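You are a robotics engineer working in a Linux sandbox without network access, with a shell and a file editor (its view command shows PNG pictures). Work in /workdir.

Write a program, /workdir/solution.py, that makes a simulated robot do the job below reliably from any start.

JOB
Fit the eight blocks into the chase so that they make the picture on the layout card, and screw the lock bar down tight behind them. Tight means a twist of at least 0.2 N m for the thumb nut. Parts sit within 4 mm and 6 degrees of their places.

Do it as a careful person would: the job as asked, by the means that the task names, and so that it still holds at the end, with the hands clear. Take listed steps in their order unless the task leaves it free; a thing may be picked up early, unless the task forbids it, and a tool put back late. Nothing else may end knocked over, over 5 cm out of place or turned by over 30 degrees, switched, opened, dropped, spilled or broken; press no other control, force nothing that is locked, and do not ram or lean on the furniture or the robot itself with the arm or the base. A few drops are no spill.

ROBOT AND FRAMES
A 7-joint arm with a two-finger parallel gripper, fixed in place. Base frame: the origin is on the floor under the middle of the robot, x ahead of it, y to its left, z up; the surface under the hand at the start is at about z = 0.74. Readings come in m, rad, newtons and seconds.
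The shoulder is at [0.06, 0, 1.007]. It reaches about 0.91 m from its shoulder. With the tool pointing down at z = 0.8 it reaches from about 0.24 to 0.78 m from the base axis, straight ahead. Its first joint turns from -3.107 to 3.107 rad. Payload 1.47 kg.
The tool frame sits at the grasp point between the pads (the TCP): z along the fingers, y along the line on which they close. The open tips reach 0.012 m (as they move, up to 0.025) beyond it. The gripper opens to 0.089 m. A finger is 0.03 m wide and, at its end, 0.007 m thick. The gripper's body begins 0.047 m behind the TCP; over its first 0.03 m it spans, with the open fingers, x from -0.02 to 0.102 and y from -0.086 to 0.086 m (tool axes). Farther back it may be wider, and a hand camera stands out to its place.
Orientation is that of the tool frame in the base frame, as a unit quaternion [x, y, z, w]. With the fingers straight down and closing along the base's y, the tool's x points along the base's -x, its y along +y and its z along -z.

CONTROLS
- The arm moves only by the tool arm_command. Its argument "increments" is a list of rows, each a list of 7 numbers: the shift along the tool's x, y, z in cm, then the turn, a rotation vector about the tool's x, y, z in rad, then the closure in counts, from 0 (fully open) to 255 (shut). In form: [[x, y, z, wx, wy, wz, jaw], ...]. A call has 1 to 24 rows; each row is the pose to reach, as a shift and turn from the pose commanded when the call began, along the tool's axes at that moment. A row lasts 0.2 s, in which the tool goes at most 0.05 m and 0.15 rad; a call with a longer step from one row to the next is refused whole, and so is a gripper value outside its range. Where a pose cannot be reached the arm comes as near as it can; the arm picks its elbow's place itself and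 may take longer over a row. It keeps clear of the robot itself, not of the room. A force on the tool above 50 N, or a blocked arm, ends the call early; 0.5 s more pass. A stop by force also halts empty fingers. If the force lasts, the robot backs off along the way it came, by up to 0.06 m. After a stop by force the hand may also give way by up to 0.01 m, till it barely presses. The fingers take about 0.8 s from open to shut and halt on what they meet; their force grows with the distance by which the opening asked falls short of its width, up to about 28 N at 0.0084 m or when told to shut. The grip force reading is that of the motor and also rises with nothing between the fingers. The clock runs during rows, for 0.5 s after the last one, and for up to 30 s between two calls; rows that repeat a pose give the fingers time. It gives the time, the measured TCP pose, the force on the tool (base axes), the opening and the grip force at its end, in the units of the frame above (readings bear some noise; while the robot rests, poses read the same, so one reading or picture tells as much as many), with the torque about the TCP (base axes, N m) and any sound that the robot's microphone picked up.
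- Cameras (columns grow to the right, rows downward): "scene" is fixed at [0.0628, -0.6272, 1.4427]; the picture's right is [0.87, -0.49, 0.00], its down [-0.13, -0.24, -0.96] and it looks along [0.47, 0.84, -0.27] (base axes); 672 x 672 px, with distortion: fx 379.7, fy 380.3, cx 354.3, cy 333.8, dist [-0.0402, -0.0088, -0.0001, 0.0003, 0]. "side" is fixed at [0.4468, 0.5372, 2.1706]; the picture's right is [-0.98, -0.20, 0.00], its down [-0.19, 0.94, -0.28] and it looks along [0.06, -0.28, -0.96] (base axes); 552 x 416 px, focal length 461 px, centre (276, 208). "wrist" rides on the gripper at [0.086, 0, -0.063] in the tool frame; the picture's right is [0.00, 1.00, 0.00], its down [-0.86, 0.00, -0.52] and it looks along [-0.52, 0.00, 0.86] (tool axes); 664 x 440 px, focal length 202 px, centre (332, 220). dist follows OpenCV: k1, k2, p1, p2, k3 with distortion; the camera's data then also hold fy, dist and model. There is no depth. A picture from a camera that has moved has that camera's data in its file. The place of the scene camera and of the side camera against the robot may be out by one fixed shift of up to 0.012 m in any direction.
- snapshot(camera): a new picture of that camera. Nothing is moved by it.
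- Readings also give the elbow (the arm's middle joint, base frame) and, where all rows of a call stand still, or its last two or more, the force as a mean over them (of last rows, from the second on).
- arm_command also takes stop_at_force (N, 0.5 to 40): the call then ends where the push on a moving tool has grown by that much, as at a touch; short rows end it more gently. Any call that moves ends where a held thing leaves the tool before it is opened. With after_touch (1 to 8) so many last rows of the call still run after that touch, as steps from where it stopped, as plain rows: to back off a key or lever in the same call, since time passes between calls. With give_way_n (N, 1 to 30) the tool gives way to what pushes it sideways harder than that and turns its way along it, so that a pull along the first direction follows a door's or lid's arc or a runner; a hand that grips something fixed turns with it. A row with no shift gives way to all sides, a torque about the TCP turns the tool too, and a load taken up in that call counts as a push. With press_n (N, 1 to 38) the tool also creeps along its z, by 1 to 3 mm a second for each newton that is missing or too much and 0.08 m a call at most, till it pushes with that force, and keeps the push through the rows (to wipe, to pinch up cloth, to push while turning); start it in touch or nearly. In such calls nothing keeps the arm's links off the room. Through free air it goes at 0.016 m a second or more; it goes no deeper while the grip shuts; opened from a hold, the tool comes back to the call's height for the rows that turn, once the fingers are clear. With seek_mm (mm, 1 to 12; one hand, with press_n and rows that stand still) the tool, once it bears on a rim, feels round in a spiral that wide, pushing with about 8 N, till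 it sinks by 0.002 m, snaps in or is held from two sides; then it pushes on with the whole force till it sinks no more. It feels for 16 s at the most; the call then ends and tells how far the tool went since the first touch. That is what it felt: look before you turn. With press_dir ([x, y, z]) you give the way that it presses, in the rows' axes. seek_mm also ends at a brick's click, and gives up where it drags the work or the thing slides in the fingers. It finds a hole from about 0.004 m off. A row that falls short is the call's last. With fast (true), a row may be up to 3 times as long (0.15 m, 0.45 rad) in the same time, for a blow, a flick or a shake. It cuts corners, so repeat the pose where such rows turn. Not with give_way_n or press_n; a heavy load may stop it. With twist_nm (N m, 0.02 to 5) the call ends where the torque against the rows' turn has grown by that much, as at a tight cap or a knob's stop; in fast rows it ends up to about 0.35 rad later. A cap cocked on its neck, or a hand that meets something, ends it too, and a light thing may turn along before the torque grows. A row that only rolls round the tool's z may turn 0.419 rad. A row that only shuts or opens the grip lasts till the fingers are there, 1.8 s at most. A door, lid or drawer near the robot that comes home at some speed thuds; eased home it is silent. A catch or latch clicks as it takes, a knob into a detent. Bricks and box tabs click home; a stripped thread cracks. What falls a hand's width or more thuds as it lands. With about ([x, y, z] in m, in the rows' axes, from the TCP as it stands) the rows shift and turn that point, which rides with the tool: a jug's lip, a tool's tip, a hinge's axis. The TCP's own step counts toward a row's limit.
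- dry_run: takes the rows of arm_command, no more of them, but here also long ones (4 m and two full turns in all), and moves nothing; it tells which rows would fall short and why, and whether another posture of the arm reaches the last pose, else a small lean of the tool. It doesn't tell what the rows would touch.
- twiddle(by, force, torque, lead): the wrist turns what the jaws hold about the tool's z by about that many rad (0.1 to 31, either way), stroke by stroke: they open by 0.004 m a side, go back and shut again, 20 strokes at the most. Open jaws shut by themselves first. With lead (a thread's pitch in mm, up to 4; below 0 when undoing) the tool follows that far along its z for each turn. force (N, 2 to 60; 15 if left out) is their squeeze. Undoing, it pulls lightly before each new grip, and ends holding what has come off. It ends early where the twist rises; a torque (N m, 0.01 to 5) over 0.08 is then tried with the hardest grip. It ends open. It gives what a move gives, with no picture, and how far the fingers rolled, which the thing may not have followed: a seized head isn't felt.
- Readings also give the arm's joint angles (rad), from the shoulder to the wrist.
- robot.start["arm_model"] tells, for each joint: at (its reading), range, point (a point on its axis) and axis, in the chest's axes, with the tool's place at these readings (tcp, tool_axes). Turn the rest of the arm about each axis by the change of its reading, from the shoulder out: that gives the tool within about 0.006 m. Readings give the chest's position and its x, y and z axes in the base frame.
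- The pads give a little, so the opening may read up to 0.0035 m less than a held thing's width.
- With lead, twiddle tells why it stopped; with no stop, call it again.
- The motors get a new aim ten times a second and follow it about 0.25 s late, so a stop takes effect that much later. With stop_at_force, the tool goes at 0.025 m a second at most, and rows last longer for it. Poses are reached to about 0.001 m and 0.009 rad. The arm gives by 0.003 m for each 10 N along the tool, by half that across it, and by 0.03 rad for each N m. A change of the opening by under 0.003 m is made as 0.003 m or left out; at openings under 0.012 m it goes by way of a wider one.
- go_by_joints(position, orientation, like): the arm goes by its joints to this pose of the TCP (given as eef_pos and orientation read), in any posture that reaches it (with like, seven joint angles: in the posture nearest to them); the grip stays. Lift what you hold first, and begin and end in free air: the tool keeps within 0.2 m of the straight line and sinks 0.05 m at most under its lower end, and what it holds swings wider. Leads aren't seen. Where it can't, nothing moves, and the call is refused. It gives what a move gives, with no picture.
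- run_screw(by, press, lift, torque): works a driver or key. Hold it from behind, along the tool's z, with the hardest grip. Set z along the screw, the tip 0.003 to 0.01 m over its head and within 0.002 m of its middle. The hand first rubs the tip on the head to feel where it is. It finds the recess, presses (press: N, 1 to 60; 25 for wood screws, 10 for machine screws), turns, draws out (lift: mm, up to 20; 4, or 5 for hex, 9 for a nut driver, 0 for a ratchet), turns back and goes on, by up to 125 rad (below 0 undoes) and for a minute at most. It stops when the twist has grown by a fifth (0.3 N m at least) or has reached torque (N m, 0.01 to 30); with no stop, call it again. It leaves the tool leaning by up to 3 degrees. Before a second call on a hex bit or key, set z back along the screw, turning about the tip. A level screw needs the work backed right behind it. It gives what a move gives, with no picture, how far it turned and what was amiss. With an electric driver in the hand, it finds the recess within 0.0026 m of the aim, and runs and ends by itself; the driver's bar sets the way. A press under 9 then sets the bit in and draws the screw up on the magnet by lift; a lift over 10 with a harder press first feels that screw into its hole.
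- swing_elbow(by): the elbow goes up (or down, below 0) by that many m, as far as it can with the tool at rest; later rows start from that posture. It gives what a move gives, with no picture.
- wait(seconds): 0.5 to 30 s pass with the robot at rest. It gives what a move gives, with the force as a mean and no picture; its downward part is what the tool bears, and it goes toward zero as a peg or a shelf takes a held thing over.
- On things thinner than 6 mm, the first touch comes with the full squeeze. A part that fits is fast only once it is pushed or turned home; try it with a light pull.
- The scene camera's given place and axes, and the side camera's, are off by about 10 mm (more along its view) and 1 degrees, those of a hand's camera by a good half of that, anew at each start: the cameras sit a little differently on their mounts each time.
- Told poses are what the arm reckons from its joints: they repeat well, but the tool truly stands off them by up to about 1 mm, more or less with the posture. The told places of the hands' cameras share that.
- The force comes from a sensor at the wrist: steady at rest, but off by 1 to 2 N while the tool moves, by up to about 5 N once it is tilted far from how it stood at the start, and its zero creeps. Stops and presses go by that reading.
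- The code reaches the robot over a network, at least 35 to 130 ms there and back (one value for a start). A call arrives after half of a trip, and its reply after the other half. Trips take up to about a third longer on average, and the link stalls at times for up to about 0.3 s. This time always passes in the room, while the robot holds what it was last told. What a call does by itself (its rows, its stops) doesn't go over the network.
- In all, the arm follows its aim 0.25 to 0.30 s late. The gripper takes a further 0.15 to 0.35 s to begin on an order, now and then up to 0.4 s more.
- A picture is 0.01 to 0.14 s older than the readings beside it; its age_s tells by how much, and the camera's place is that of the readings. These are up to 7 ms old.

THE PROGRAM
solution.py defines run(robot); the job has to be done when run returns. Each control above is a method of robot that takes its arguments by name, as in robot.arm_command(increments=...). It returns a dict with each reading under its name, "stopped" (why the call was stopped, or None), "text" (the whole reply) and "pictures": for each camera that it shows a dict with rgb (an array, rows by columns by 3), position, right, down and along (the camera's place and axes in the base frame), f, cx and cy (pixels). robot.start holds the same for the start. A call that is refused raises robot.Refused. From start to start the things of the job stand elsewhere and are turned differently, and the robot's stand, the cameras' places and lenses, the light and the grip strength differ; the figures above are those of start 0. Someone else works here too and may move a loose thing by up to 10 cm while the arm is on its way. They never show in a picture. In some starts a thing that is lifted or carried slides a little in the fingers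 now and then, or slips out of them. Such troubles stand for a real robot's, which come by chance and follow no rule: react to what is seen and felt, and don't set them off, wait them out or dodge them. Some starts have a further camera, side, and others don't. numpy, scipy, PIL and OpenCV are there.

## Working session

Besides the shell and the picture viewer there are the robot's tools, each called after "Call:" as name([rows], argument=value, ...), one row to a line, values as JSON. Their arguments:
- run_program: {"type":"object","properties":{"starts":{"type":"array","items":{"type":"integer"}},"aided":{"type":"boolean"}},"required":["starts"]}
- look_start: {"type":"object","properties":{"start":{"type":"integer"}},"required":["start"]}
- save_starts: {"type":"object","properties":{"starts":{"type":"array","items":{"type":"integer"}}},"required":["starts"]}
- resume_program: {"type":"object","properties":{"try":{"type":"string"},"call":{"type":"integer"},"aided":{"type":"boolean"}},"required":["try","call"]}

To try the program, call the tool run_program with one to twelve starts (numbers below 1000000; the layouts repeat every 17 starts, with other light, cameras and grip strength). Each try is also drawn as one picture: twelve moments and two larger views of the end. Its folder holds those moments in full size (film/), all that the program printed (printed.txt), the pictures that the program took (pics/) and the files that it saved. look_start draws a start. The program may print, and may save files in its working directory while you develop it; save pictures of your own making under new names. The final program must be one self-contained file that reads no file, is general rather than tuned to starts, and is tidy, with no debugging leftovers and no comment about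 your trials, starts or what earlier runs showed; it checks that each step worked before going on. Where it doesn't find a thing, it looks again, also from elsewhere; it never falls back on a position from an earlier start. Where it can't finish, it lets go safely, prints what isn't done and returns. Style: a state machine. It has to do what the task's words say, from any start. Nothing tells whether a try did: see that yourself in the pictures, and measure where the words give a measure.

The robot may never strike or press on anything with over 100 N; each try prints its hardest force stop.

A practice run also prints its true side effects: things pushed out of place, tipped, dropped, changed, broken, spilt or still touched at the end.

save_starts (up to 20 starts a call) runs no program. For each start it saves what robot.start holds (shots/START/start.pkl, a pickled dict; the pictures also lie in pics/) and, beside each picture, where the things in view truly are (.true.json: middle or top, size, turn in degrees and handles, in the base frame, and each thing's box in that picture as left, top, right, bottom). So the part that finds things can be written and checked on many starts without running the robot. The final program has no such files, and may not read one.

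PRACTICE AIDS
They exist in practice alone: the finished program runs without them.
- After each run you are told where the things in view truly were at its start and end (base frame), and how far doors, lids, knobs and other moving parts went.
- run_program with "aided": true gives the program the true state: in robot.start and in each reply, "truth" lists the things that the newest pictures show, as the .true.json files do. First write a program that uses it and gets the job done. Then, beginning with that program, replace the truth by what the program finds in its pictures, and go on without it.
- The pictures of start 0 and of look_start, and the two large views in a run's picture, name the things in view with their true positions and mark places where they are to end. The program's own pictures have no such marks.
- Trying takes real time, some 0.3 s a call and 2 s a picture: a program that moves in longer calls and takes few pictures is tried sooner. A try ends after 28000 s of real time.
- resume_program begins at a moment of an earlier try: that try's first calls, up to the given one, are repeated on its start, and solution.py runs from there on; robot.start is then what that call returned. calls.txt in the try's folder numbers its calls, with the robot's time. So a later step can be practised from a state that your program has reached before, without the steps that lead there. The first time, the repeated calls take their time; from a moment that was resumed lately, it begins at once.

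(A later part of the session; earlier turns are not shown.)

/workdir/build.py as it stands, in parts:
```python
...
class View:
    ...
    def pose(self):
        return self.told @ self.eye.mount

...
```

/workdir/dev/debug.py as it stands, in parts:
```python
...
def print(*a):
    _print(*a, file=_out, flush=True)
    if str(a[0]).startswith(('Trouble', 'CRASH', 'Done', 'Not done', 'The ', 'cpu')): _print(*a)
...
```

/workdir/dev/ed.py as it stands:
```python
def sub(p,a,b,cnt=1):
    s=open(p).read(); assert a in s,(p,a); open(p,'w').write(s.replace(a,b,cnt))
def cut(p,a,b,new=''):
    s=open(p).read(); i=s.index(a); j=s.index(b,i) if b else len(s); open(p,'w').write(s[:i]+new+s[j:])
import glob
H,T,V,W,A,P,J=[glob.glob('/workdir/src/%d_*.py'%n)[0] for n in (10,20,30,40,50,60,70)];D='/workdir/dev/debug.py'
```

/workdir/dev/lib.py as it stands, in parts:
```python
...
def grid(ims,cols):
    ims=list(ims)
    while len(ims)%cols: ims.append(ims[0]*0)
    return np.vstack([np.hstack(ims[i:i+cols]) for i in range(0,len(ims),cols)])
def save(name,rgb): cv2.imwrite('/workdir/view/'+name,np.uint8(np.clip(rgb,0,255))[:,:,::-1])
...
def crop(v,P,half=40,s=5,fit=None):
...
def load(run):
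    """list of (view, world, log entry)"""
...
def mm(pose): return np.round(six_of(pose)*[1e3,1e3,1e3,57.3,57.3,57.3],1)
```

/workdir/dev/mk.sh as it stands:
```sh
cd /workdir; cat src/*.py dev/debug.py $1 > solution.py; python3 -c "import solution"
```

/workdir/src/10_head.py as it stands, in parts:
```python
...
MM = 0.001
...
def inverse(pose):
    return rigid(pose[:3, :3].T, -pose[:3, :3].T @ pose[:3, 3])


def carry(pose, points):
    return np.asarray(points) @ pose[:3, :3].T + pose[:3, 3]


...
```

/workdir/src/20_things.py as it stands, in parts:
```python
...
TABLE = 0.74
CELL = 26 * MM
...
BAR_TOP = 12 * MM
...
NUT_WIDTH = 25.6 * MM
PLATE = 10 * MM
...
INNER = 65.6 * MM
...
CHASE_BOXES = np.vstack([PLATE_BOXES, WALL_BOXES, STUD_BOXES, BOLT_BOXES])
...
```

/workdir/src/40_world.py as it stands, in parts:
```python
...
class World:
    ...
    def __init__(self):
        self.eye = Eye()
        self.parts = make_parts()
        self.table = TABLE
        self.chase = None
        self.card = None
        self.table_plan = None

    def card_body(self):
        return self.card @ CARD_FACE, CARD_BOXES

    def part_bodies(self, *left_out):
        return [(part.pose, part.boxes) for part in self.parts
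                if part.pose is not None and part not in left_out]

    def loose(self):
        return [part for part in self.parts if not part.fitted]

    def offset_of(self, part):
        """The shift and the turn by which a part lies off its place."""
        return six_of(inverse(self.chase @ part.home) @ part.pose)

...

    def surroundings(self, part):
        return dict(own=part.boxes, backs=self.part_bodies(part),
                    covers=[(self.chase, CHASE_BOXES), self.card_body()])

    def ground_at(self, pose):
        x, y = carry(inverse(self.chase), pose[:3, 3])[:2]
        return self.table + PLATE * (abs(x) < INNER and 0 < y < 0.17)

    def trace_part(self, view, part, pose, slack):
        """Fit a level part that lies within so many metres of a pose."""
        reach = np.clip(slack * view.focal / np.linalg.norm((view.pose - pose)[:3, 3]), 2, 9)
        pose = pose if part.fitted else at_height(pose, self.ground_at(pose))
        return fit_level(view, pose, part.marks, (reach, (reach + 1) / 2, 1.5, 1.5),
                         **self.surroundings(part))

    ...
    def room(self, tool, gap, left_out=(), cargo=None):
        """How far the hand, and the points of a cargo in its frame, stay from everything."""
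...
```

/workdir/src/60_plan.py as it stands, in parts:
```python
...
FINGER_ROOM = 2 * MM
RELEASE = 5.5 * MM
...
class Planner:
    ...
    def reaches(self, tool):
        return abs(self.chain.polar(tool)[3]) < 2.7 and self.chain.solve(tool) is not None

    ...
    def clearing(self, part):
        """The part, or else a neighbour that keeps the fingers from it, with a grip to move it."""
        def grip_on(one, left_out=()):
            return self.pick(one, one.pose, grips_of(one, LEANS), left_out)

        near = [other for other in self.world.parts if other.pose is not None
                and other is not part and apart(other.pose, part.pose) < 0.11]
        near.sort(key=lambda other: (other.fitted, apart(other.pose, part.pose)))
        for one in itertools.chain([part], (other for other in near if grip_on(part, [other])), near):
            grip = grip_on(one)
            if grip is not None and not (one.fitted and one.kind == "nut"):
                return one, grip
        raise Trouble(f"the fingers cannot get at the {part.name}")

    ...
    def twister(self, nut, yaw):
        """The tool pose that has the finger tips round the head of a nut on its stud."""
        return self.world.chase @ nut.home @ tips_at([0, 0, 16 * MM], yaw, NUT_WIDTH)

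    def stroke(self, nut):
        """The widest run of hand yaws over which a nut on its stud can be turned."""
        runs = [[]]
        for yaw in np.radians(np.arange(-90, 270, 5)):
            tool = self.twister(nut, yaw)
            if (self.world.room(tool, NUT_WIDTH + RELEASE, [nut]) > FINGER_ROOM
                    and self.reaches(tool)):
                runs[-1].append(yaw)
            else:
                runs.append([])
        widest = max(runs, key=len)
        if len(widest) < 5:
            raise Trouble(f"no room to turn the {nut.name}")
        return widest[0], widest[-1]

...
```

```bash
cd /workdir; grep -v "^    #" runs/015_start17/dbg.txt | cut -c1-150 | head -14; grep -n -A48 "seat_bar" runs/015_start17/dbg.txt | cut -c1-130 | head -62;  grep -h -B6 -A1 "inspect left" runs/015_start2*/dbg.txt; cd dev; python3 - <<'E'
from lib import *
ims=[]
for r in ('015_start17','015_start23','015_start22'):
  V=load(r)
  for i,v in enumerate(V):
    if (v.tag=='inspect' and v.part.kind=='nut') or (r[-2:]=='17' and i in(10,11)):
        f=v.w.trace_part(v,v.part,v.part.pose,4*MM if v.tag!='grasp' else 2*MM);print(i,v.tag,f.agreement,mm(inverse(v.part.pose)@f.pose))
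        ims.append(crop(v,carry(v.part.pose,[0,0,.012]),80,2,f))
save('a.png',grid(ims,5))
E
```

```text
[0s #0 v0] locate   
[24s #20 v4] calibrate   
    mount [ 0.6 -5.1  1.  -0.1  0.2 -0.1] table 0.7389 card [ 55.6 204.7 -10.   -0.   -0.   -4.5] missing []
[59s #55 v10] approach short block  
[72s #59 v11] grasp short block w26 back0 aside0 [-0.9  0.  37.5  0.   0.  -0. ] q [ 0.6  0.5 -0.5  1.9  0.3  0.8  1.1]
Trouble: the short block has been moved
[77s #63 v12] recover short block  
[81s #66 v13] approach short block  
[85s #69 v14] grasp short block w26 back0 aside0 [-0.9  0.  37.5  0.   0.  -0. ] q [ 0.7  0.2 -0.5  2.3  0.1  0.7  1.2]
[94s #76 v16] bring short block  
    hold True change [-0. -0.  0. -0.  0.  0.]
[100s #83 v17] seat_block short block  q [ 0.9  0.3 -0.3  2.2  0.1  0.7  1.4]
[116s #95 v17] inspect short block  
    offset [-1.4  0.  -0.2  0.   0.  -0.2]
155:[539s #432 v65] seat_bar lock bar  
156-    #434 arm_ [ 0.1  0.5 -0.4 -0.  -0.   0. ] F[ 0.4 -1.7  4.8] gap 12.1 
157-[547s #436 v65] inspect lock bar  
158-    offset [-0.4  0.5 -0.   0.   0.   0.1]
159-[550s #439 v66] approach left thumb nut  
160-[559s #447 v67] grasp left thumb nut w26 back0 aside0 [ 0.  0. 33.  0.  0. 75.] q [ 1.2  0.5  0.1  1.8 -0.1  0.8  0.1]
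161-    #449 arm_ [-343.  -123.6   10.6   -0.1   -0.1  118.1] F[ 0.2 -0.1  0.2] gap 39.6 
162-[574s #464 v69] bring left thumb nut  
163-    hold True change [-0.7 -0.1 -0.4  0.  -0.4  0. ]
164-[580s #466 v70] start_nut left thumb nut  
165-    #473 arm_ [-0.3  0.1  5.9  0.2  0.1 -0.1] F[ 0.4 -0.2  1. ] gap 25.5 TOUCH
166-[587s #473 v70] screw_nut left thumb nut  
167-    #478 arm_ [  0.7  -0.7  41.1  -0.2   0.1 -40.2] F[ 0.9 -2.9  0.8] gap 25.5 
168-    #483 arm_ [  0.1  -0.4  41.1  -0.2   0.1 -40. ] F[0.1 0.1 0.4] gap 26.0 
169-    #488 arm_ [  0.5  -0.7  40.5   0.1   0.2 -40. ] F[ 0.  -0.3  0.2] gap 25.3 
170-    #493 arm_ [  0.3  -0.5  41.2  -0.2   0.1 -40.3] F[ 0.8 -2.6  0.6] gap 25.5 
171-    #498 arm_ [  0.2  -0.5  40.8   0.    0.  -40.2] F[ 0.5 -0.   0.3] gap 26.0 
172-    #503 arm_ [  0.   -0.2  40.7   0.1   0.  -40. ] F[ 0.4 -0.2  0.2] gap 25.3 
173-    #508 arm_ [ -0.1  -0.3  40.8  -0.    0.1 -40.2] F[0.4 0.  0.4] gap 25.5 
174-    #513 arm_ [  0.1  -0.1  40.5   0.2   0.2 -40. ] F[ 0.4 -0.2  0.3] gap 26.0 
175-    #518 arm_ [  0.4  -0.5  40.6   0.1   0.2 -40. ] F[ 0.5  0.1 -0.1] gap 25.3 
176-    #523 arm_ [ -0.4   0.3  39.9   0.1   0.2 -40.2] F[ 0.9  3.1 -4. ] gap 25.5 
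177-    #528 arm_ [ -0.1  -0.2  40.4   0.1   0.3 -40. ] F[-0.1 -0.6 -0.1] gap 26.0 
178-    #533 arm_ [  0.1  -0.   41.6   0.1   0.2 -40.3] F[0.6 0.1 0.4] gap 25.3 
179-    #538 arm_ [  0.2  -0.5  41.1   0.2   0.2 -40. ] F[ 0.5 -0.   0.1] gap 25.5 
180-    #543 arm_ [ -0.1  -0.3  40.9  -0.2   0.1 -40.2] F[ 0.1 -0.1  0.3] gap 26.0 
181-    #548 arm_ [  0.2  -0.5  41.4  -0.1   0.2 -40.3] F[ 0.1 -0.1  0.1] gap 25.3 
182-    #553 arm_ [ -0.1  -0.1  40.8   0.    0.3 -40. ] F[0.7 0.3 0. ] gap 25.5 
183-    #558 arm_ [  0.2  -0.4  40.7   0.1   0.  -40.2] F[0.1 0.1 0. ] gap 26.0 
184-    #563 arm_ [  0.2  -0.5  40.6   0.3  -0.  -40.3] F[ 0.7 -0.1  0. ] gap 25.3 
185-    #568 arm_ [  0.1  -0.3  40.7   0.    0.  -40.2] F[ 0.5  0.4 -0.1] gap 25.5 
186-    #573 arm_ [  0.3  -0.6  40.6   0.1   0.2 -40. ] F[ 0.4 -0.3 -0.2] gap 26.0 
187-    #578 arm_ [  0.3  -0.6  41.   -0.2   0.1 -40.2] F[ 0.7 -0.6  0. ] gap 25.3 
188-    #583 arm_ [  0.2  -0.5  40.6   0.1   0.2 -40. ] F[-0.1  0.1  0.2] gap 25.5 
189-    #588 arm_ [ -0.1  -0.3  40.4   0.1   0.2 -40.2] F[ 0.7  1.4 -0.3] gap 26.0 
190-    #593 arm_ [  0.5  -0.8  40.7   0.2   0.2 -40.2] F[ 0.5 -2.2  0.6] gap 25.3 
191-    #598 arm_ [  0.2  -0.5  41.    0.1   0.2 -40.2] F[ 0.3  0.5 -0.2] gap 25.5 
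192-    #603 arm_ [  0.1  -0.5  40.6   0.3   0.2 -40. ] F[0.1 0.2 0.2] gap 26.0 
193-    #608 arm_ [ -0.1  -0.1  40.5   0.1   0.2 -32. ] F[0.  1.2 0.1] gap 25.3 TWIST0.12
194-    #613 arm_ [-0.3 -0.3 40.8  0.2  0.3 -9.2] F[0.  0.9 0. ] gap 25.3 TWIST0.23
195-    #618 arm_ [ 0.4 -0.4 41.   0.1 -0.2 16.5] F[0.5 0.4 0. ] gap 25.5 TWIST0.23
196-    #623 arm_ [ -0.3  -0.3  41.2   0.   -0.1 -16.5] F[ 0.1  0.4 -0.2] gap 25.5 
197-[813s #625 v70] inspect left thumb nut  
198-Trouble: the left thumb nut is not where it was put
199-[815s #628 v71] recover left thumb nut  
200-[817s #631 v72] survey left thumb nut  
201-[822s #633 v73] approach lock bar  
202-[831s #636 v74] grasp lock bar w12 back0 aside1 [ 0.  0. 44.  0.  0. -0.] q [ 0.9  0.7 -0.4  1.5  0.3  1.   1.2]
203-    #638 arm_ [-0.9  0.8 43.3 -0.2  0.2  0.2] F[ 0.2  0.7 -0.1] gap 26.4 
    #497 arm_ [   0.2    0.6   40.6   -0.1    0.1 -116.9] F[-1.9  2.   0.4] gap 25.6 
    #502 arm_ [   0.1    0.4   42.     0.     0.4 -116.8] F[-0.6  4.   1.2] gap 25.6 
    #503 arm_ [   0.1    0.4   42.     0.     0.4 -116.8] F[-0.5  3.8  1. ] gap 25.6 
    #508 arm_ [  -0.2   -0.2   40.9    0.1    0.1 -116.8] F[-0.3 -0.3  0.4] gap 25.6 
    #509 arm_ [  -0.1   -0.3   40.9    0.     0.2 -114.4] F[-3.  -0.7  0.3] gap 25.6 
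    #514 arm_ [ 0.2  0.3 41.4 -0.1  0.3 33.7] F[-0.7 -0.2  0.2] gap 25.6 
[645s #516 v78] inspect left thumb nut  
Trouble: the left thumb nut is not where it was put
--
    #545 arm_ [ -0.3   0.3  40.7   0.1   0.2 129.9] F[-0.2  0.3 -0.2] gap 25.9 
    #550 arm_ [ -0.5   0.5  41.3   0.3  -0.  130. ] F[0.3 0.1 0.1] gap 25.9 
    #555 arm_ [ -0.3   0.2  40.9   0.3   0.1 137.7] F[ 0.2 -0.3  0.3] gap 25.3 TWIST0.12
    #560 arm_ [  -0.7   -0.1   40.9   -0.4    0.  -174.9] F[-0.1  0.1  0.1] gap 25.3 TWIST0.23
    #565 arm_ [   0.2    0.    40.8    0.2   -0.1 -178. ] F[ 0.3 -0.3  0.1] gap 25.3 TWIST0.23
    #570 arm_ [ -1.3   0.2  40.5  -0.2  -0.1 178. ] F[-0.6 -0.4  0. ] gap 25.3 TWIST0.32
[716s #572 v68] inspect left thumb nut  
Trouble: the left thumb nut is not where it was put
10 approach 0.9944444444444445 [-1.  -0.4 -0.2  0.   0.   0.7]
11 grasp 0.0 [0.  0.  0.2 0.  0.  0. ]
70 inspect 0.16666666666666666 [  0.4   1.6 -12.    0.    0.    0. ]
68 inspect 0.0 [ -0.8  -1.2 -12.    0.    0.   -0. ]
78 inspect 0.0 [ -1.   -4.9 -12.    0.    0.    2.5]
```

View /workdir/view/a.png

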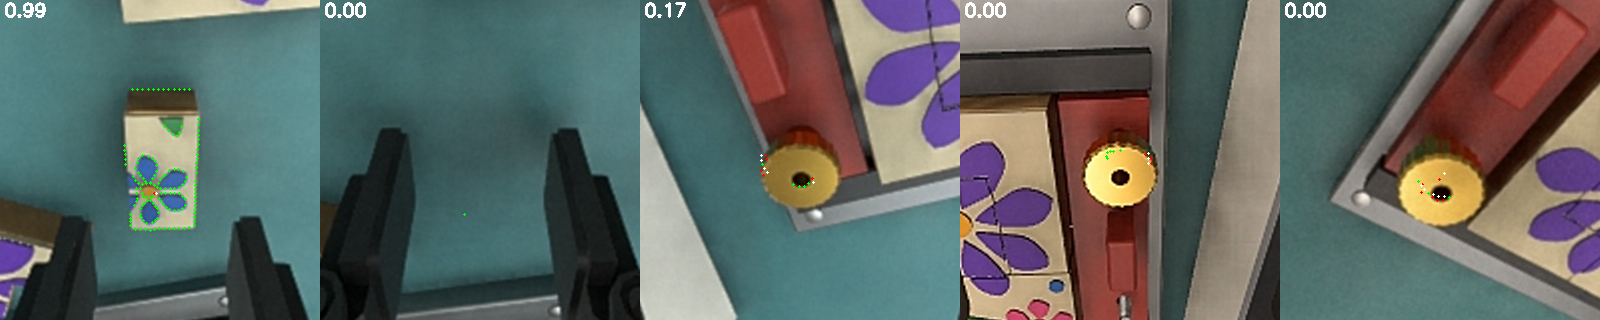

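```bash
cd /workdir; grep -n -A48 "seat_bar" runs/015_start22/dbg.txt | cut -c1-150 | head -40; grep -A20 "bring left" runs/015_start23/dbg.txt | cut -c1-150|head -12; grep TWIST runs/015_start23/dbg.txt; for s in 17 22 23; do grep -E "hold|offset|aside1" runs/015_start$s/dbg.txt | cut -c1-70 | tr -s ' ' | paste -sd' ' | sed 's/hold True change/H/g; s/offset/O/g'; done
```

```text
151:[500s #390 v69] seat_bar lock bar  
152-    #396 arm_ [-0.4  0.4 -0.8  0.   0.2 -0. ] F[ 0.2 -0.9  3.1] gap 12.0 
153-[511s #398 v69] inspect lock bar  
154-    offset [-0.2  0.3 -0.1  0.   0.   0.1]
155-[514s #401 v70] approach left thumb nut  
156-[522s #405 v71] grasp left thumb nut w26 back0 aside1 [ -2.2   8.3  31.5 -13.1 -17.1 -74.2] q [ 0.7  1.   0.3  1.1 -0.5  0.8  0.3]
157-    #407 arm_ [-426.6   -8.8    9.5   21.9  -11.3  123.1] F[-0.1  0.1 -0.2] gap 39.7 
158-[530s #412 v73] set_aside left thumb nut  
159-    hold True change [ 0.2 -0.7  1.4 -0.4 -0.   0. ]
160-    #418 arm_ [-341.2 -142.7  -20.8    0.3    0.2 -146.7] F[ 0.1 -0.1  0.3] gap 25.9 TOUCH
161-[542s #420 v74] approach left thumb nut  
162-[545s #423 v75] grasp left thumb nut w26 back0 aside0 [  0.   0.  33.   0.   0. -75.] q [ 0.5  0.7  0.5  1.6 -0.4  1.   0.1]
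163-    #425 arm_ [-339.9 -144.8   10.8    0.1    0.1  138.6] F[-0.5 -0.   0.5] gap 39.7 
164-[560s #440 v77] bring left thumb nut  
165-    hold True change [-0.4 -0.  -1.1  0.  -0.6 -0. ]
166-[565s #442 v78] start_nut left thumb nut  
167-    #449 arm_ [-0.7 -0.1  5.5 -0.  -0.1 -0. ] F[-0.6 -0.4  0.6] gap 25.6 TOUCH
168-[573s #449 v78] screw_nut left thumb nut  
169-    #454 arm_ [  -0.1   -0.2   40.6   -0.7    0.2 -116.9] F[-1.1 -2.5  0.7] gap 25.3 
170-    #455 arm_ [  -0.1   -0.2   40.6   -0.6    0.2 -116.9] F[-1.6 -3.   0.8] gap 25.3 
171-    #460 arm_ [   0.2    0.5   40.6    0.     0.4 -116.7] F[0.1 2.8 0.3] gap 25.3 
172-    #461 arm_ [   0.2    0.5   40.6    0.     0.4 -116.7] F[0.1 2.6 0.2] gap 25.3 
173-    #466 arm_ [  -0.    -0.2   40.5    0.1    0.1 -116.5] F[2.3 0.6 0.1] gap 25.3 
174-    #467 arm_ [  -0.1   -0.2   40.5    0.1    0.1 -116.5] F[2.2 0.6 0.1] gap 25.3 
175-    #472 arm_ [  -0.2   -0.2   40.5   -0.2    0.  -116.9] F[1.4 1.9 0.5] gap 25.3 
176-    #473 arm_ [  -0.2   -0.2   40.5   -0.1    0.1 -116.8] F[1.6 2.1 0.5] gap 25.3 
177-    #478 arm_ [  -0.2   -0.2   40.6   -0.2    0.  -116.8] F[-0.4 -0.3  0.4] gap 25.6 
178-    #479 arm_ [  -0.2   -0.2   40.6   -0.2    0.  -114.2] F[-0.2 -0.1  0.3] gap 25.6 
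179-    #484 arm_ [  -0.2   -0.1   40.9   -0.2    0.  -116.5] F[-0.3 -0.   0.4] gap 25.6 
180-    #485 arm_ [  -0.2   -0.1   40.9   -0.1   -0.1 -114.7] F[-0.4 -0.   0.3] gap 25.6 
181-    #490 arm_ [  -0.2   -0.2   41.    -0.1    0.1 -116.9] F[-1.1  2.2  0.4] gap 25.3 
182-    #491 arm_ [  -0.2   -0.2   41.    -0.1    0.1 -116.9] F[-1.   2.1  0.2] gap 25.3 
183-    #496 arm_ [   0.2    0.6   40.6   -0.2    0.2 -116.9] F[-1.6  1.9  0.5] gap 25.6 
184-    #497 arm_ [   0.2    0.6   40.6   -0.1    0.1 -116.9] F[-1.9  2.   0.4] gap 25.6 
185-    #502 arm_ [   0.1    0.4   42.     0.     0.4 -116.8] F[-0.6  4.   1.2] gap 25.6 
186-    #503 arm_ [   0.1    0.4   42.     0.     0.4 -116.8] F[-0.5  3.8  1. ] gap 25.6 
187-    #508 arm_ [  -0.2   -0.2   40.9    0.1    0.1 -116.8] F[-0.3 -0.3  0.4] gap 25.6 
188-    #509 arm_ [  -0.1   -0.3   40.9    0.     0.2 -114.4] F[-3.  -0.7  0.3] gap 25.6 
189-    #514 arm_ [ 0.2  0.3 41.4 -0.1  0.3 33.7] F[-0.7 -0.2  0.2] gap 25.6 
190-[645s #516 v78] inspect left thumb nut  
[533s #456 v67] bring left thumb nut  
    hold True change [ 0. -0. -0. -0.  0.  0.]
[536s #458 v68] start_nut left thumb nut  
    #465 arm_ [ 0.5  0.5  6.4  0.  -0.2 -0. ] F[ 0.4 -0.3  0.1] gap 25.3 TOUCH
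[544s #465 v68] screw_nut left thumb nut  
    #470 arm_ [ -0.5   0.3  41.    0.1   0.2 130.2] F[-0.2  0.4 -0.2] gap 25.9 
    #475 arm_ [ -0.5   0.3  40.7   0.3  -0.  129.9] F[-0.1  0.5  0.2] gap 25.9 
    #480 arm_ [ -0.6   0.4  40.7   0.3  -0.  129.7] F[-0.3  0.1  0.3] gap 25.9 
    #485 arm_ [ -0.6   0.   41.3   0.1   0.1 129.8] F[-0.3  0.5  0. ] gap 25.9 
    #490 arm_ [  0.2  -0.3  40.5   0.3   0.1 129.8] F[-0.4 -0.2  0. ] gap 25.9 
    #495 arm_ [ -0.3   0.1  41.1   0.    0.  130. ] F[0.1 0.2 0.1] gap 25.9 
    #500 arm_ [ -0.3   0.2  40.8  -0.1   0.1 129.6] F[-0.6 -0.4  0.2] gap 25.9 
    #555 arm_ [ -0.3   0.2  40.9   0.3   0.1 137.7] F[ 0.2 -0.3  0.3] gap 25.3 TWIST0.12
    #560 arm_ [  -0.7   -0.1   40.9   -0.4    0.  -174.9] F[-0.1  0.1  0.1] gap 25.3 TWIST0.23
    #565 arm_ [   0.2    0.    40.8    0.2   -0.1 -178. ] F[ 0.3 -0.3  0.1] gap 25.3 TWIST0.23
    #570 arm_ [ -1.3   0.2  40.5  -0.2  -0.1 178. ] F[-0.6 -0.4  0. ] gap 25.3 TWIST0.32
 H [-0. -0. 0. -0. 0. 0.]  O [-1.4 0. -0.2 0. 0. -0.2]  H [-0. -0. 0. -0. -0. -0.]  O [-2. -0. -0.1 0. 0. 0.1]  H [ 0. 0. 0. -0. -0. 0.]  O [ 0.5 -0. -0.1 0. 0. -0.1]  H [ 0. 0. 0. -0. -0. 0.]  O [-1.6 17.7 -0.3 0. 0. -0. ]  O [-1.6 -0.6 -0.4 0. 0. -0.1]  H [ 0.1 -0.2 -0.4 -0.2 0. 0.1]  O [ 0.8 -0.8 -0.2 0. 0. -0.4]  H [-0.1 -0.9 -0.1 -0.2 -0. -0. ]  O [-0.4 -1.4 0.1 0. 0. 0.1]  H [-0.1 -1. -0.8 -0.5 -0. -0.1]  O [ 0.6 -0.7 -0.2 0. 0. 0.1]  H [ 0. -0. 0. -0. -0. 0.]  O [-1.1 17.8 0.1 0. 0. -0.2]  O [ 0.1 -1.4 0.4 0. 0. -0.3] [492s #392 v58] grasp lock bar w12 back0 aside1 [ 8.6 -0. 42.5 31  H [-0. 0. 0. 0. -0. -0.]  H [-0. -0. 0. 0. -0. 0.]  O [-0.4 0.5 -0. 0. 0. 0.1]  H [-0.7 -0.1 -0.4 0. -0.4 0. ] [831s #636 v74] grasp lock bar w12 back0 aside1 [ 0. 0. 44. 0. 0. - [886s #676 v83] grasp lock bar w12 back0 aside1 [ 0. 0.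 44. 0. 0. - [976s #752 v98] grasp lock bar w12 back0 aside1 [ 0. 0. 44. 0. 0. -
 H [ 0. 0. 0. -0. 0. -0.]  O [-0.5 0.1 0.2 0. 0. -0. ]  H [ 0. -0. 0. -0. 0. 0.]  O [-1.4 -0.2 0.1 0. 0. -0.2]  H [ 0. 0. 0. -0. 0. -0.]  O [ 1. 0. 0.4 0. 0. -0.4]  H [-0. -0.4 0.2 0.4 -0. -0. ]  O [-0.9 -1. -0.1 0. 0. 0. ]  H [ 0.1 -0.1 -0.4 -0. -0.1 0. ]  O [ 0.4 -0.3 0.1 0. 0. -0.4]  H [ 0.1 -0.2 0.3 -0.2 0. 0.1]  O [-0.3 0.3 0. 0. 0. 0.1]  H [-0. 0. 0. 0. 0. -0.]  O [ 0.9 -0.9 0.1 0. 0. 0.1]  H [ 0. 0. 0. -0. -0. -0.]  O [-1.1 17.7 0.3 0. 0. -0. ]  O [ 0.2 -1.4 0.5 0. 0. -0.5] [454s #354 v62] grasp lock bar w30 back0 aside1 [ 0. 4.9 43.3 -9  H [ 0. 0. 0. 0. -0. 0.]  H [-0.5 -0.1 -1. -0. 0.3 -0.1]  O [-0.2 0.3 -0.1 0. 0. 0.1] [522s #405 v71] grasp left thumb nut w26 back0 aside1 [ -2.2 8.3 31  H [ 0.2 -0.7 1.4 -0.4 -0. 0. ]  H [-0.4 -0. -1.1 0. -0.6 -0. ] [684s #545 v87] grasp lock bar w30 back0 aside1 [ 0. 0. 43.8 0.  [752s #589 v100] grasp lock bar w12 back0 aside1 [ 0. 0. 44. 0.  [834s #640 v116] grasp lock bar w12 back0 aside1 [ 0. 0. 44. 0. 
 H [ 1. -0.1 -0.4 0. -0.3 0. ]  O [-0.5 0.3 0.2 0. 0. -0.2]  H [-0. 0. -0. 0. -0. 0.]  O [-1.8 -0.5 0.1 0. 0. -0.4]  H [ 0.6 -0.1 -1.2 0. -1. -0. ]  O [1.1 0.3 0.5 0. 0. 0. ]  H [ 0.4 -0.1 -0.1 0. -0.5 -0.1]  O [-1.5 18.4 0.1 0. 0. -0.1]  O [-1.5 -0.4 0.1 0. 0. -0. ]  H [ 0. -0. 0. 0. 0. -0.]  O [ 0.9 -0.6 -0.2 0. 0. -0.2]  H [-0. -0. 0. 0. -0. 0.]  O [-0.1 -1.3 0.1 0. 0. 0.3]  H [ 0.2 -0. 0.2 -1. -0. 0. ]  O [ 0.7 -1. 0.1 0. 0. -0.2]  H [ 0.4 0. -0.2 -0. -0. -0. ]  O [-1.3 18.4 0.5 0. 0. -0.1]  O [ 0. -1.7 0.5 0. 0. -0.2]  H [ 0.5 -0.1 0.2 -0. -0. 0. ]  O [-0.3 -0.4 0. 0. 0. -0.1] [495s #418 v61] grasp left thumb nut w26 back0 aside1 [ -2.2 -8.3 31  H [ 0. -0. 0. 0. -0. -0.]  H [ 0. -0. -0. -0. 0. 0.]
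```

```bash
cd /workdir/dev && python3 - <<'E'
from ed import *
cut(P,'        runs = [[]]','        widest =','''        runs = []
        for side in (0, 180):
            yaws = np.radians(side + np.arange(-45, 46, 5))
            runs += [list(run) for free, run in itertools.groupby(yaws, clear) if free]
''')
sub(P,'''can be turned."""
''','''can be turned."""
        def clear(yaw):
            tool = self.twister(nut, yaw)
            return (self.world.room(tool, NUT_WIDTH + RELEASE, [nut]) > FINGER_ROOM
                    and self.reaches(tool))

''')
sub(P,'max(runs, key=len)','max(runs, key=len, default=[])')
sub(P,'''        near = [other for other in self.world.parts if other.pose is not None
''','''        near = [other for other in self.world.movable() if other.pose is not None
''')
sub(P,' and not (one.fitted and one.kind == "nut"):',':')
sub(W,'''    def offset_of(''','''    def movable(self):
        """The parts that may be taken up: once the lock bar is in, what is fitted stays."""
        return self.loose() if self.bar.fitted else self.parts

    def offset_of(''')
sub(W,"        self.table = TABLE\n","        self.bar = next(part for part in self.parts if part.kind == \"bar\")\n        self.table = TABLE\n")
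cut(W,'    def surroundings','    def trace_part','''    def surroundings(self, part):
        fixed, others = [(self.chase, CHASE_BOXES), self.card_body()], self.part_bodies(part)
        if part.kind == "nut":
            return dict(own=part.boxes, covers=fixed + others)
        return dict(own=part.boxes, covers=fixed, backs=others)

    def ground_at(self, pose):
        x, y = carry(inverse(self.chase), pose[:3, 3])[:2]
        on_bar = self.bar.fitted and y > 5 * CELL
        return self.table + (PLATE + on_bar * BAR_TOP) * (abs(x) < INNER and 0 < y < 0.17)

''')
E
sh mk.sh
```

```text
(no output)
```

Call:
run_program(starts=[19,18,21,27,33,25,26,30], aided=true)

```text
start 19: the program ran to its end; ended at 726 s after 607 calls; force stops 0; side effects: none; picture: runs/016_start19/film.png
truly, at the start (base frame, m): hook block middle [0.574, 0.033, 0.752], turned -149.0 degrees; large square block middle [0.131, 0.481, 0.752], turned 44.0 degrees; zigzag block middle [0.599, 0.227, 0.752], turned 162.0 degrees; branch block middle [0.244, 0.365, 0.752], turned -46.0 degrees; long block middle [0.268, 0.563, 0.752], turned 8.0 degrees; corner block middle [0.335, 0.489, 0.752], turned 168.0 degrees; short block middle [0.496, 0.126, 0.752], turned -153.0 degrees; small square block middle [0.668, 0.15, 0.752], turned 52.0 degrees; lock bar middle [0.733, 0.069, 0.757], turned 124.0 degrees; thumb nut middle [0.348, 0.393, 0.751], turned 13.0 degrees; thumb nut middle [0.357, 0.6, 0.751], turned -168.0 degrees
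truly, at the end (base frame, m): hook block middle [0.574, 0.033, 0.752], turned -149.0 degrees; large square block middle [0.131, 0.481, 0.752], turned 44.0 degrees; zigzag block middle [0.4, 0.317, 0.762], turned -44.0 degrees; branch block middle [0.421, 0.262, 0.762], turned -44.0 degrees; long block middle [0.374, 0.29, 0.762], turned -44.0 degrees; corner block middle [0.412, 0.235, 0.762], turned -44.0 degrees; short block middle [0.346, 0.281, 0.762], turned -44.0 degrees; small square block middle [0.374, 0.254, 0.762], turned -44.0 degrees; lock bar middle [0.733, 0.069, 0.757], turned 124.0 degrees; thumb nut middle [0.348, 0.393, 0.751], turned 13.0 degrees; thumb nut middle [0.357, 0.6, 0.751], turned -168.0 degrees; layout card middle [0.641, 0.455, 0.873], turned -39.0 degrees
Trouble: the zigzag block is not where it was put
Not done: the zigzag block is not in its place; the large square block is not in its place; the hook block is not in its place; the lock bar is not in its place; the left thumb nut is not in its place; the right thumb nut is not in its place
cpu 35 views 114

start 18: the program ran to its end; ended at 754 s after 473 calls; force stops 0; side effects: none; picture: runs/016_start18/film.png
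truly, at the start (base frame, m): hook block middle [0.398, -0.296, 0.752], turned 63.0 degrees; large square block middle [0.311, 0.391, 0.752], turned 50.0 degrees; zigzag block middle [0.509, -0.122, 0.752], turned -30.0 degrees; branch block middle [0.29, 0.179, 0.752], turned -107.0 degrees; long block middle [0.431, 0.35, 0.752], turned -164.0 degrees; corner block middle [0.425, 0.246, 0.752], turned 12.0 degrees; short block middle [0.407, -0.167, 0.752], turned 172.0 degrees; small square block middle [0.592, -0.233, 0.752], turned 138.0 degrees; lock bar middle [0.53, -0.41, 0.757], turned 139.0 degrees; thumb nut middle [0.354, 0.487, 0.751], turned 145.0 degrees; thumb nut middle [0.532, 0.48, 0.751], turned 77.0 degrees
truly, at the end (base frame, m): hook block middle [0.457, 0.086, 0.762], turned -86.0 degrees; large square block middle [0.463, 0.021, 0.762], turned -86.0 degrees; zigzag block middle [0.431, 0.084, 0.762], turned -86.0 degrees; branch block middle [0.41, 0.03, 0.762], turned -85.0 degrees; long block middle [0.393, 0.081, 0.762], turned -86.0 degrees; corner block middle [0.385, 0.015, 0.762], turned -86.0 degrees; short block middle [0.366, 0.093, 0.762], turned -86.0 degrees; small square block middle [0.369, 0.054, 0.762], turned -86.0 degrees; lock bar middle [0.53, -0.41, 0.757], turned 139.0 degrees; thumb nut middle [0.354, 0.487, 0.751], turned 145.0 degrees; thumb nut middle [0.532, 0.48, 0.751], turned 77.0 degrees; layout card middle [0.75, 0.082, 0.873], turned -106.0 degrees
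Trouble: the corner block caught on the chase
Trouble: the corner block caught on the chase
Trouble: the corner block caught on the chase
Trouble: the hook block slipped out of the fingers
Trouble: the hook block is not where it was put
Trouble: the fingers cannot get at the hook block
Trouble: the fingers cannot get at the hook block
Trouble: the fingers cannot get at the hook block
Trouble: the fingers cannot get at the hook block
Trouble: the fingers cannot get at the hook block
Trouble: the fingers cannot get at the hook block
Trouble: the fingers cannot get at the hook block
Trouble: the fingers cannot get at the hook block
Trouble: the fingers cannot get at the hook block
Trouble: the fingers cannot get at the hook block
Trouble: the fingers cannot get at the hook block
Trouble: the fingers cannot get at the hook block
Trouble: the fingers cannot get at the hook block
Trouble: the fingers cannot get at the hook block
Not done: the hook block is not in its place; the lock bar is not in its place; the left thumb nut is not in its place; the right thumb nut is not in its place
cpu 217 views 80

start 21: the program ran to its end; ended at 1062 s after 853 calls; force stops 0; side effects: none; picture: runs/016_start21/film.png
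truly, at the start (base frame, m): hook block middle [0.597, 0.047, 0.752], turned 59.0 degrees; large square block middle [0.227, 0.489, 0.752], turned -143.0 degrees; zigzag block middle [0.704, 0.29, 0.752], turned 63.0 degrees; branch block middle [0.333, 0.322, 0.752], turned -66.0 degrees; long block middle [0.342, 0.533, 0.752], turned 40.0 degrees; corner block middle [0.414, 0.464, 0.752], turned -176.0 degrees; short block middle [0.483, 0.149, 0.752], turned 177.0 degrees; small square block middle [0.548, 0.183, 0.752], turned 11.0 degrees; lock bar middle [0.698, -0.015, 0.757], turned 56.0 degrees; thumb nut middle [0.179, 0.674, 0.751], turned -132.0 degrees; thumb nut middle [0.303, 0.626, 0.751], turned -23.0 degrees
truly, at the end (base frame, m): hook block middle [0.494, 0.389, 0.762], turned -50.0 degrees; large square block middle [0.537, 0.34, 0.762], turned -50.0 degrees; zigzag block middle [0.474, 0.373, 0.762], turned -50.0 degrees; branch block middle [0.489, 0.317, 0.762], turned -49.0 degrees; long block middle [0.444, 0.349, 0.762], turned -50.0 degrees; corner block middle [0.478, 0.29, 0.762], turned -50.0 degrees; short block middle [0.416, 0.342, 0.762], turned -50.0 degrees; small square block middle [0.441, 0.313, 0.762], turned -50.0 degrees; lock bar middle [0.546, 0.399, 0.767], turned -50.0 degrees; thumb nut middle [0.577, 0.369, 0.773], turned 87.0 degrees; thumb nut middle [0.52, 0.436, 0.773], turned -140.0 degrees; layout card middle [0.629, 0.626, 0.873], turned -35.0 degrees
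Trouble: the short block slipped out of the fingers
Trouble: the small square block slipped out of the fingers
Trouble: the corner block slipped out of the fingers
Done: the forme is locked up.
cpu 19 views 82

start 27: the program ran to its end; ended at 599 s after 424 calls; force stops 0; side effects: none; picture: runs/016_start27/film.png
truly, at the start (base frame, m): hook block middle [0.389, -0.254, 0.752], turned 126.0 degrees; large square block middle [0.25, 0.27, 0.752], turned 17.0 degrees; zigzag block middle [0.547, -0.13, 0.752], turned 34.0 degrees; branch block middle [0.302, 0.187, 0.752], turned -105.0 degrees; long block middle [0.498, 0.301, 0.752], turned -157.0 degrees; corner block middle [0.48, 0.207, 0.752], turned 77.0 degrees; short block middle [0.311, -0.119, 0.752], turned 173.0 degrees; small square block middle [0.483, -0.201, 0.752], turned 62.0 degrees; lock bar middle [0.552, -0.337, 0.757], turned 15.0 degrees; thumb nut middle [0.622, 0.329, 0.751], turned 87.0 degrees; thumb nut middle [0.436, 0.435, 0.751], turned 94.0 degrees
truly, at the end (base frame, m): hook block middle [0.389, -0.254, 0.752], turned 126.0 degrees; large square block middle [0.25, 0.27, 0.752], turned 17.0 degrees; zigzag block middle [0.547, -0.13, 0.752], turned 34.0 degrees; branch block middle [0.302, 0.187, 0.752], turned -105.0 degrees; long block middle [0.42, 0.176, 0.753], turned -129.0 degrees; corner block middle [0.399, -0.02, 0.762], turned -77.0 degrees; short block middle [0.367, 0.054, 0.762], turned -76.0 degrees; small square block middle [0.376, 0.016, 0.762], turned -76.0 degrees; lock bar middle [0.552, -0.337, 0.757], turned 15.0 degrees; thumb nut middle [0.622, 0.329, 0.751], turned 87.0 degrees; thumb nut middle [0.436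, 0.435, 0.751], turned 94.0 degrees
Trouble: the corner block caught on the chase
Trouble: the corner block caught on the chase
Trouble: the corner block caught on the chase
Trouble: the long block slipped out of the fingers
Not done: the long block is not in its place; the branch block is not in its place; the zigzag block is not in its place; the large square block is not in its place; the hook block is not in its place; the lock bar is not in its place; the left thumb nut is not in its place; the right thumb nut is not in its place
cpu 34 views 111

start 33: the program ran to its end; ended at 820 s after 768 calls; force stops 0; side effects: none; picture: runs/016_start33/film.png
truly, at the start (base frame, m): hook block middle [0.526, 0.082, 0.752], turned 120.0 degrees; large square block middle [0.12, 0.481, 0.752], turned 56.0 degrees; zigzag block middle [0.525, 0.245, 0.752], turned 86.0 degrees; branch block middle [0.187, 0.369, 0.752], turned -2.0 degrees; long block middle [0.138, 0.591, 0.752], turned -101.0 degrees; corner block middle [0.278, 0.449, 0.752], turned -58.0 degrees; short block middle [0.439, 0.196, 0.752], turned -115.0 degrees; small square block middle [0.466, 0.139, 0.752], turned 68.0 degrees; lock bar middle [0.778, 0.115, 0.757], turned 159.0 degrees; thumb nut middle [0.005, 0.715, 0.751], turned -119.0 degrees; thumb nut middle [0.23, 0.645, 0.751], turned -119.0 degrees; layout card middle [0.508, 0.509, 0.873], turned -38.0 degrees
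truly, at the end (base frame, m): hook block middle [0.526, 0.082, 0.752], turned 120.0 degrees; large square block middle [0.111, 0.472, 0.752], turned 84.0 degrees; zigzag block middle [0.357, 0.367, 0.762], turned -38.0 degrees; branch block middle [0.383, 0.315, 0.762], turned -37.0 degrees; long block middle [0.333, 0.337, 0.762], turned -38.0 degrees; corner block middle [0.378, 0.286, 0.762], turned -38.0 degrees; short block middle [0.307, 0.325, 0.762], turned -38.0 degrees; small square block middle [0.338, 0.301, 0.762], turned -38.0 degrees; lock bar middle [0.778, 0.115, 0.757], turned 159.0 degrees; thumb nut middle [0.005, 0.715, 0.751], turned -119.0 degrees; thumb nut middle [0.23, 0.645, 0.751], turned -119.0 degrees
Trouble: the large square block slipped out of the fingers
Trouble: the large square block slipped out of the fingers
Not done: the large square block is not in its place; the hook block is not in its place; the lock bar is not in its place; the left thumb nut is not in its place; the right thumb nut is not in its place
cpu 23 views 105

start 25: the program ran to its end; ended at 543 s after 403 calls; force stops 0; side effects: none; picture: runs/016_start25/film.png
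truly, at the start (base frame, m): hook block middle [0.643, -0.048, 0.752], turned 16.0 degrees; large square block middle [0.257, 0.404, 0.752], turned 118.0 degrees; zigzag block middle [0.736, 0.16, 0.752], turned 55.0 degrees; branch block middle [0.382, 0.367, 0.752], turned -155.0 degrees; long block middle [0.466, 0.426, 0.752], turned -156.0 degrees; corner block middle [0.567, 0.446, 0.752], turned 128.0 degrees; short block middle [0.65, 0.12, 0.752], turned 9.0 degrees; small square block middle [0.718, 0.034, 0.752], turned 128.0 degrees; lock bar middle [0.76, -0.112, 0.757], turned 105.0 degrees; thumb nut middle [0.654, 0.429, 0.751], turned 27.0 degrees; thumb nut middle [0.666, 0.33, 0.751], turned 52.0 degrees
truly, at the end (base frame, m): hook block middle [0.565, 0.257, 0.762], turned -55.0 degrees; large square block middle [0.602, 0.204, 0.762], turned -55.0 degrees; zigzag block middle [0.544, 0.242, 0.762], turned -55.0 degrees; branch block middle [0.552, 0.185, 0.762], turned -55.0 degrees; long block middle [0.511, 0.221, 0.762], turned -55.0 degrees; corner block middle [0.539, 0.16, 0.762], turned -55.0 degrees; short block middle [0.483, 0.217, 0.762], turned -55.0 degrees; small square block middle [0.506, 0.185, 0.762], turned -55.0 degrees; lock bar middle [0.617, 0.262, 0.767], turned -55.0 degrees; thumb nut middle [0.654, 0.429, 0.751], turned 27.0 degrees; thumb nut middle [0.666, 0.33, 0.751], turned 52.0 degrees; layout card middle [0.793, 0.467, 0.873], turned -58.0 degrees
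Trouble: the fingers cannot get at the left thumb nut
Trouble: the fingers cannot get at the left thumb nut
Trouble: the fingers cannot get at the left thumb nut
Trouble: the fingers cannot get at the left thumb nut
Trouble: the fingers cannot get at the left thumb nut
Trouble: the fingers cannot get at the left thumb nut
Trouble: the fingers cannot get at the left thumb nut
Trouble: the fingers cannot get at the left thumb nut
Trouble: the fingers cannot get at the left thumb nut
Trouble: the fingers cannot get at the left thumb nut
Trouble: the fingers cannot get at the left thumb nut
Trouble: the fingers cannot get at the left thumb nut
Trouble: the fingers cannot get at the left thumb nut
Trouble: the fingers cannot get at the left thumb nut
Trouble: the fingers cannot get at the left thumb nut
Trouble: the fingers cannot get at the left thumb nut
Not done: the left thumb nut is not in its place; the right thumb nut is not in its place
cpu 72 views 76

start 26: the program ran to its end; ended at 280 s after 218 calls; force stops 0; side effects: none; picture: runs/016_start26/film.png
truly, at the start (base frame, m): hook block middle [0.636, 0.074, 0.752], turned 20.0 degrees; large square block middle [0.171, 0.435, 0.752], turned 148.0 degrees; zigzag block middle [0.631, 0.328, 0.752], turned 39.0 degrees; branch block middle [0.295, 0.417, 0.752], turned -74.0 degrees; long block middle [0.263, 0.61, 0.752], turned -103.0 degrees; corner block middle [0.378, 0.555, 0.752], turned 145.0 degrees; short block middle [0.453, 0.17, 0.752], turned -164.0 degrees; small square block middle [0.672, 0.191, 0.752], turned 81.0 degrees; lock bar middle [0.851, 0.071, 0.757], turned -103.0 degrees; thumb nut middle [0.461, 0.556, 0.751], turned 33.0 degrees; thumb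 nut middle [0.401, 0.713, 0.751], turned 8.0 degrees
truly, at the end (base frame, m): hook block middle [0.636, 0.074, 0.752], turned 20.0 degrees; large square block middle [0.171, 0.435, 0.752], turned 148.0 degrees; zigzag block middle [0.631, 0.328, 0.752], turned 39.0 degrees; branch block middle [0.295, 0.417, 0.752], turned -74.0 degrees; long block middle [0.263, 0.61, 0.752], turned -103.0 degrees; corner block middle [0.405, 0.472, 0.758], turned 98.0 degrees; short block middle [0.393, 0.324, 0.762], turned -41.0 degrees; small square block middle [0.421, 0.298, 0.762], turned -41.0 degrees; lock bar middle [0.851, 0.071, 0.757], turned -103.0 degrees; thumb nut middle [0.461, 0.556, 0.751], turned 33.0 degrees; thumb nut middle [0.401, 0.713, 0.751], turned 8.0 degrees; layout card middle [0.738, 0.469, 0.873], turned -41.0 degrees
Trouble: the corner block slipped out of the fingers
Not done: the corner block is not in its place; the long block is not in its place; the branch block is not in its place; the zigzag block is not in its place; the large square block is not in its place; the hook block is not in its place; the lock bar is not in its place; the left thumb nut is not in its place; the right thumb nut is not in its place
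cpu 15 views 39

start 30: the program ran to its end; ended at 1142 s after 892 calls; force stops 0; side effects: none; picture: runs/016_start30/film.png
truly, at the start (base frame, m): hook block middle [0.542, 0.182, 0.752], turned -125.0 degrees; large square block middle [0.083, 0.551, 0.752], turned 27.0 degrees; zigzag block middle [0.523, 0.428, 0.752], turned 31.0 degrees; branch block middle [0.227, 0.453, 0.752], turned 170.0 degrees; long block middle [0.197, 0.696, 0.752], turned -61.0 degrees; corner block middle [0.338, 0.7, 0.752], turned 128.0 degrees; short block middle [0.428, 0.295, 0.752], turned -167.0 degrees; small square block middle [0.612, 0.311, 0.752], turned 27.0 degrees; lock bar middle [0.681, 0.163, 0.757], turned 17.0 degrees; thumb nut middle [0.023, 0.733, 0.751], turned -169.0 degrees; thumb nut middle [0.275, 0.751, 0.751], turned -122.0 degrees
truly, at the end (base frame, m): hook block middle [0.376, 0.524, 0.762], turned -42.0 degrees; large square block middle [0.425, 0.481, 0.762], turned -42.0 degrees; zigzag block middle [0.358, 0.505, 0.762], turned -42.0 degrees; branch block middle [0.38, 0.452, 0.762], turned -42.0 degrees; long block middle [0.332, 0.477, 0.762], turned -42.0 degrees; corner block middle [0.373, 0.424, 0.762], turned -42.0 degrees; short block middle [0.305, 0.467, 0.762], turned -42.0 degrees; small square block middle [0.334, 0.441, 0.762], turned -42.0 degrees; lock bar middle [0.426, 0.541, 0.767], turned -42.0 degrees; thumb nut middle [0.396, 0.574, 0.773], turned 64.0 degrees; thumb nut middle [0.461, 0.515, 0.773], turned 115.0 degrees; layout card middle [0.637, 0.69, 0.873], turned -39.0 degrees
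Trouble: the fingers met something on the way down to the long block
Trouble: the hook block slipped out of the fingers
Trouble: the lock bar slipped out of the fingers
Done: the forme is locked up.
cpu 23 views 95
```

```bash
cd /workdir; for s in 18 21 27 33 26 30; do echo == $s; grep -B4 "slipped" runs/016_start$s/dbg.txt | grep -E "grasp|left the|bring|seat|hold" | cut -c1-118 | tr -s ' ' | sed 's/F\[.*\] gap/g/; s/stopped in//'; done; grep -h "hold" runs/016_start*/dbg.txt | tr -d '[]' | awk '{if ($2=="False" || $4*$4+$5*$5+$6*$6>4) print}'; grep -B5 -m1 "caught on" runs/016_start18/dbg.txt; grep -B3 -m1 "met something" runs/016_start30/dbg.txt
```

```text
== 18
[446s #367 v56] grasp hook block w26 back18 aside0 [ 4. 13. 37.5 0. 0. 180. ] q [-0.3 0.1 -0.4 2.4 0.1 
[457s #379 v58] bring hook block 
 #380 arm_ [ 247.7 -2.5 35.4 -0. -0.4 -136.8] g 0.0  row 13: the held thing 
== 21
[63s #52 v11] grasp short block w26 back0 aside0 [ -0.9 0. 37.5 0. 0. 180. ] q [ 0.3 0.2 0.1 2.3 -0. 0.
[71s #59 v13] bring short block 
 #60 arm_ [115.4 -33.5 35. 0.2 -0.1 -76.2] g 0.0  row 10: the held thing left the tool
[129s #104 v20] grasp small square block w26 back0 aside0 [ 4. 0. 37.5 0. 0. -0. ] q [ 0.3 0.4 0.1 2. -0. 
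[144s #121 v22] bring small square block 
 #122 arm_ [105.2 4.3 35.3 0.1 -0.2 39.3] g 0.0  row 4: the held thing left th
[196s #172 v29] grasp corner block w52 back0 aside0 [ 11.1 0. 35. 0. 0. 180. ] q [ 0.7 0.5 0.2 1.8 -0.1 
 #179 arm_ [-172.4 63.7 34.3 -0. -0. -127.1] g 40.3  row 6: the held thing 
== 27
[234s #178 v33] grasp long block w78 back0 aside0 [ 0. 6. 28.8 0. 0. 90. ] q [ 0.3 0.4 0.3 2. -0.2 0.8 1.
[243s #186 v35] bring long block 
 #187 arm_ [-27.5 32.7 35.4 0.1 -0.1 -13.9] g 0.0  row 12: the held thing left the 
== 33
 hold True change [-0. -0. 0. -0. -0. -0.]
 #328 arm_ [-323.8 -98.6 4.8 -0. 0.1 122. ] g 37.3  row 8: the held thing lef
[516s #467 v66] grasp large square block w52 back0 aside1 [-0.9 0. 35. 0. 0. -0. ] q [ 1.1 0.2 0.3 2.2 -0.1 
 #484 arm_ [-322.8 -98.8 35.3 0. -0.1 121.7] g 40.3  row 6: the held thing 
== 26
[155s #118 v21] grasp corner block w52 back0 aside0 [11.1 0. 35. 0. 0. -0. ] q [ 1. 0.7 0.1 1.4 -0. 1. -
[168s #130 v23] bring corner block 
 #131 arm_ [-127.4 94.2 34.3 0.7 -0.3 112.5] g 36.5  row 12: the held thing
== 30
[435s #353 v54] grasp hook block w26 back18 aside0 [ 4. 13. 37.5 0. 0. 180. ] q [ 0.3 0.4 0. 2. 0. 
 #365 arm_ [ 353.4 -143.3 28.9 0.2 0.1 -83.5] g 0.0  row 6: the held thing l
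[521s #420 v66] grasp lock bar w12 back0 aside0 [ 0. 0. 44. 0. 0. -0.] q [ 0.3 0.7 -0.1 1.4 0.1 1. -0.1]
[532s #432 v68] bring lock bar 
 #433 arm_ [322.2 -47.4 35. 0.2 0.1 41.6] g 0.0  row 5: the held thing left th
    hold True change  1.1  0.  -2.1 -0.  -0.1 -0. 
    hold True change  0.2  0.7 -2.9  4.  -0.2 -0. 
    hold True change  0.   0.6 -2.5  3.3  0.  -0.1
    hold True change  0.9 -0.2 -2.4  0.   0.3 -0. 
    hold True change  0.5  1.5  1.4  0.8 -0.2 -0. 
    hold True change [-1.1  0.1 -1.4 -0.   0.4 -0. ]
[183s #138 v26] seat_block corner block  q [-0.1 -0.2  0.1  2.7  0.1  0.6  1.5]
    #140 arm_ [ 1.3  2.2 12.9  0.1 -0.  -0. ] F[-0.4  0.1 -0.1] gap 51.7 
    #141 arm_ [-0.4  2.3 12.6  0.2 -0.1 -0. ] F[-0.3  0.  -0.2] gap 51.7 
    #142 arm_ [-0.6  2.4  6.6  0.1 -0.  -0. ] F[-0.8 -0.   0.3] gap 51.7 TOUCH
Trouble: the corner block caught on the chase
[213s #173 v29] approach long block  
[218s #176 v30] grasp long block w78 back0 aside0 [ 0.   6.  28.8  0.   0.  90. ] q [ 1.3  1.1  0.1  0.7 -0.1  1.3  0.9]
    #178 arm_ [-245.5   77.8   24.7   -0.5   -0.2   71. ] F[-0.7 -0.5  0.4] gap 88.9 TOUCH
Trouble: the fingers met something on the way down to the long block
```

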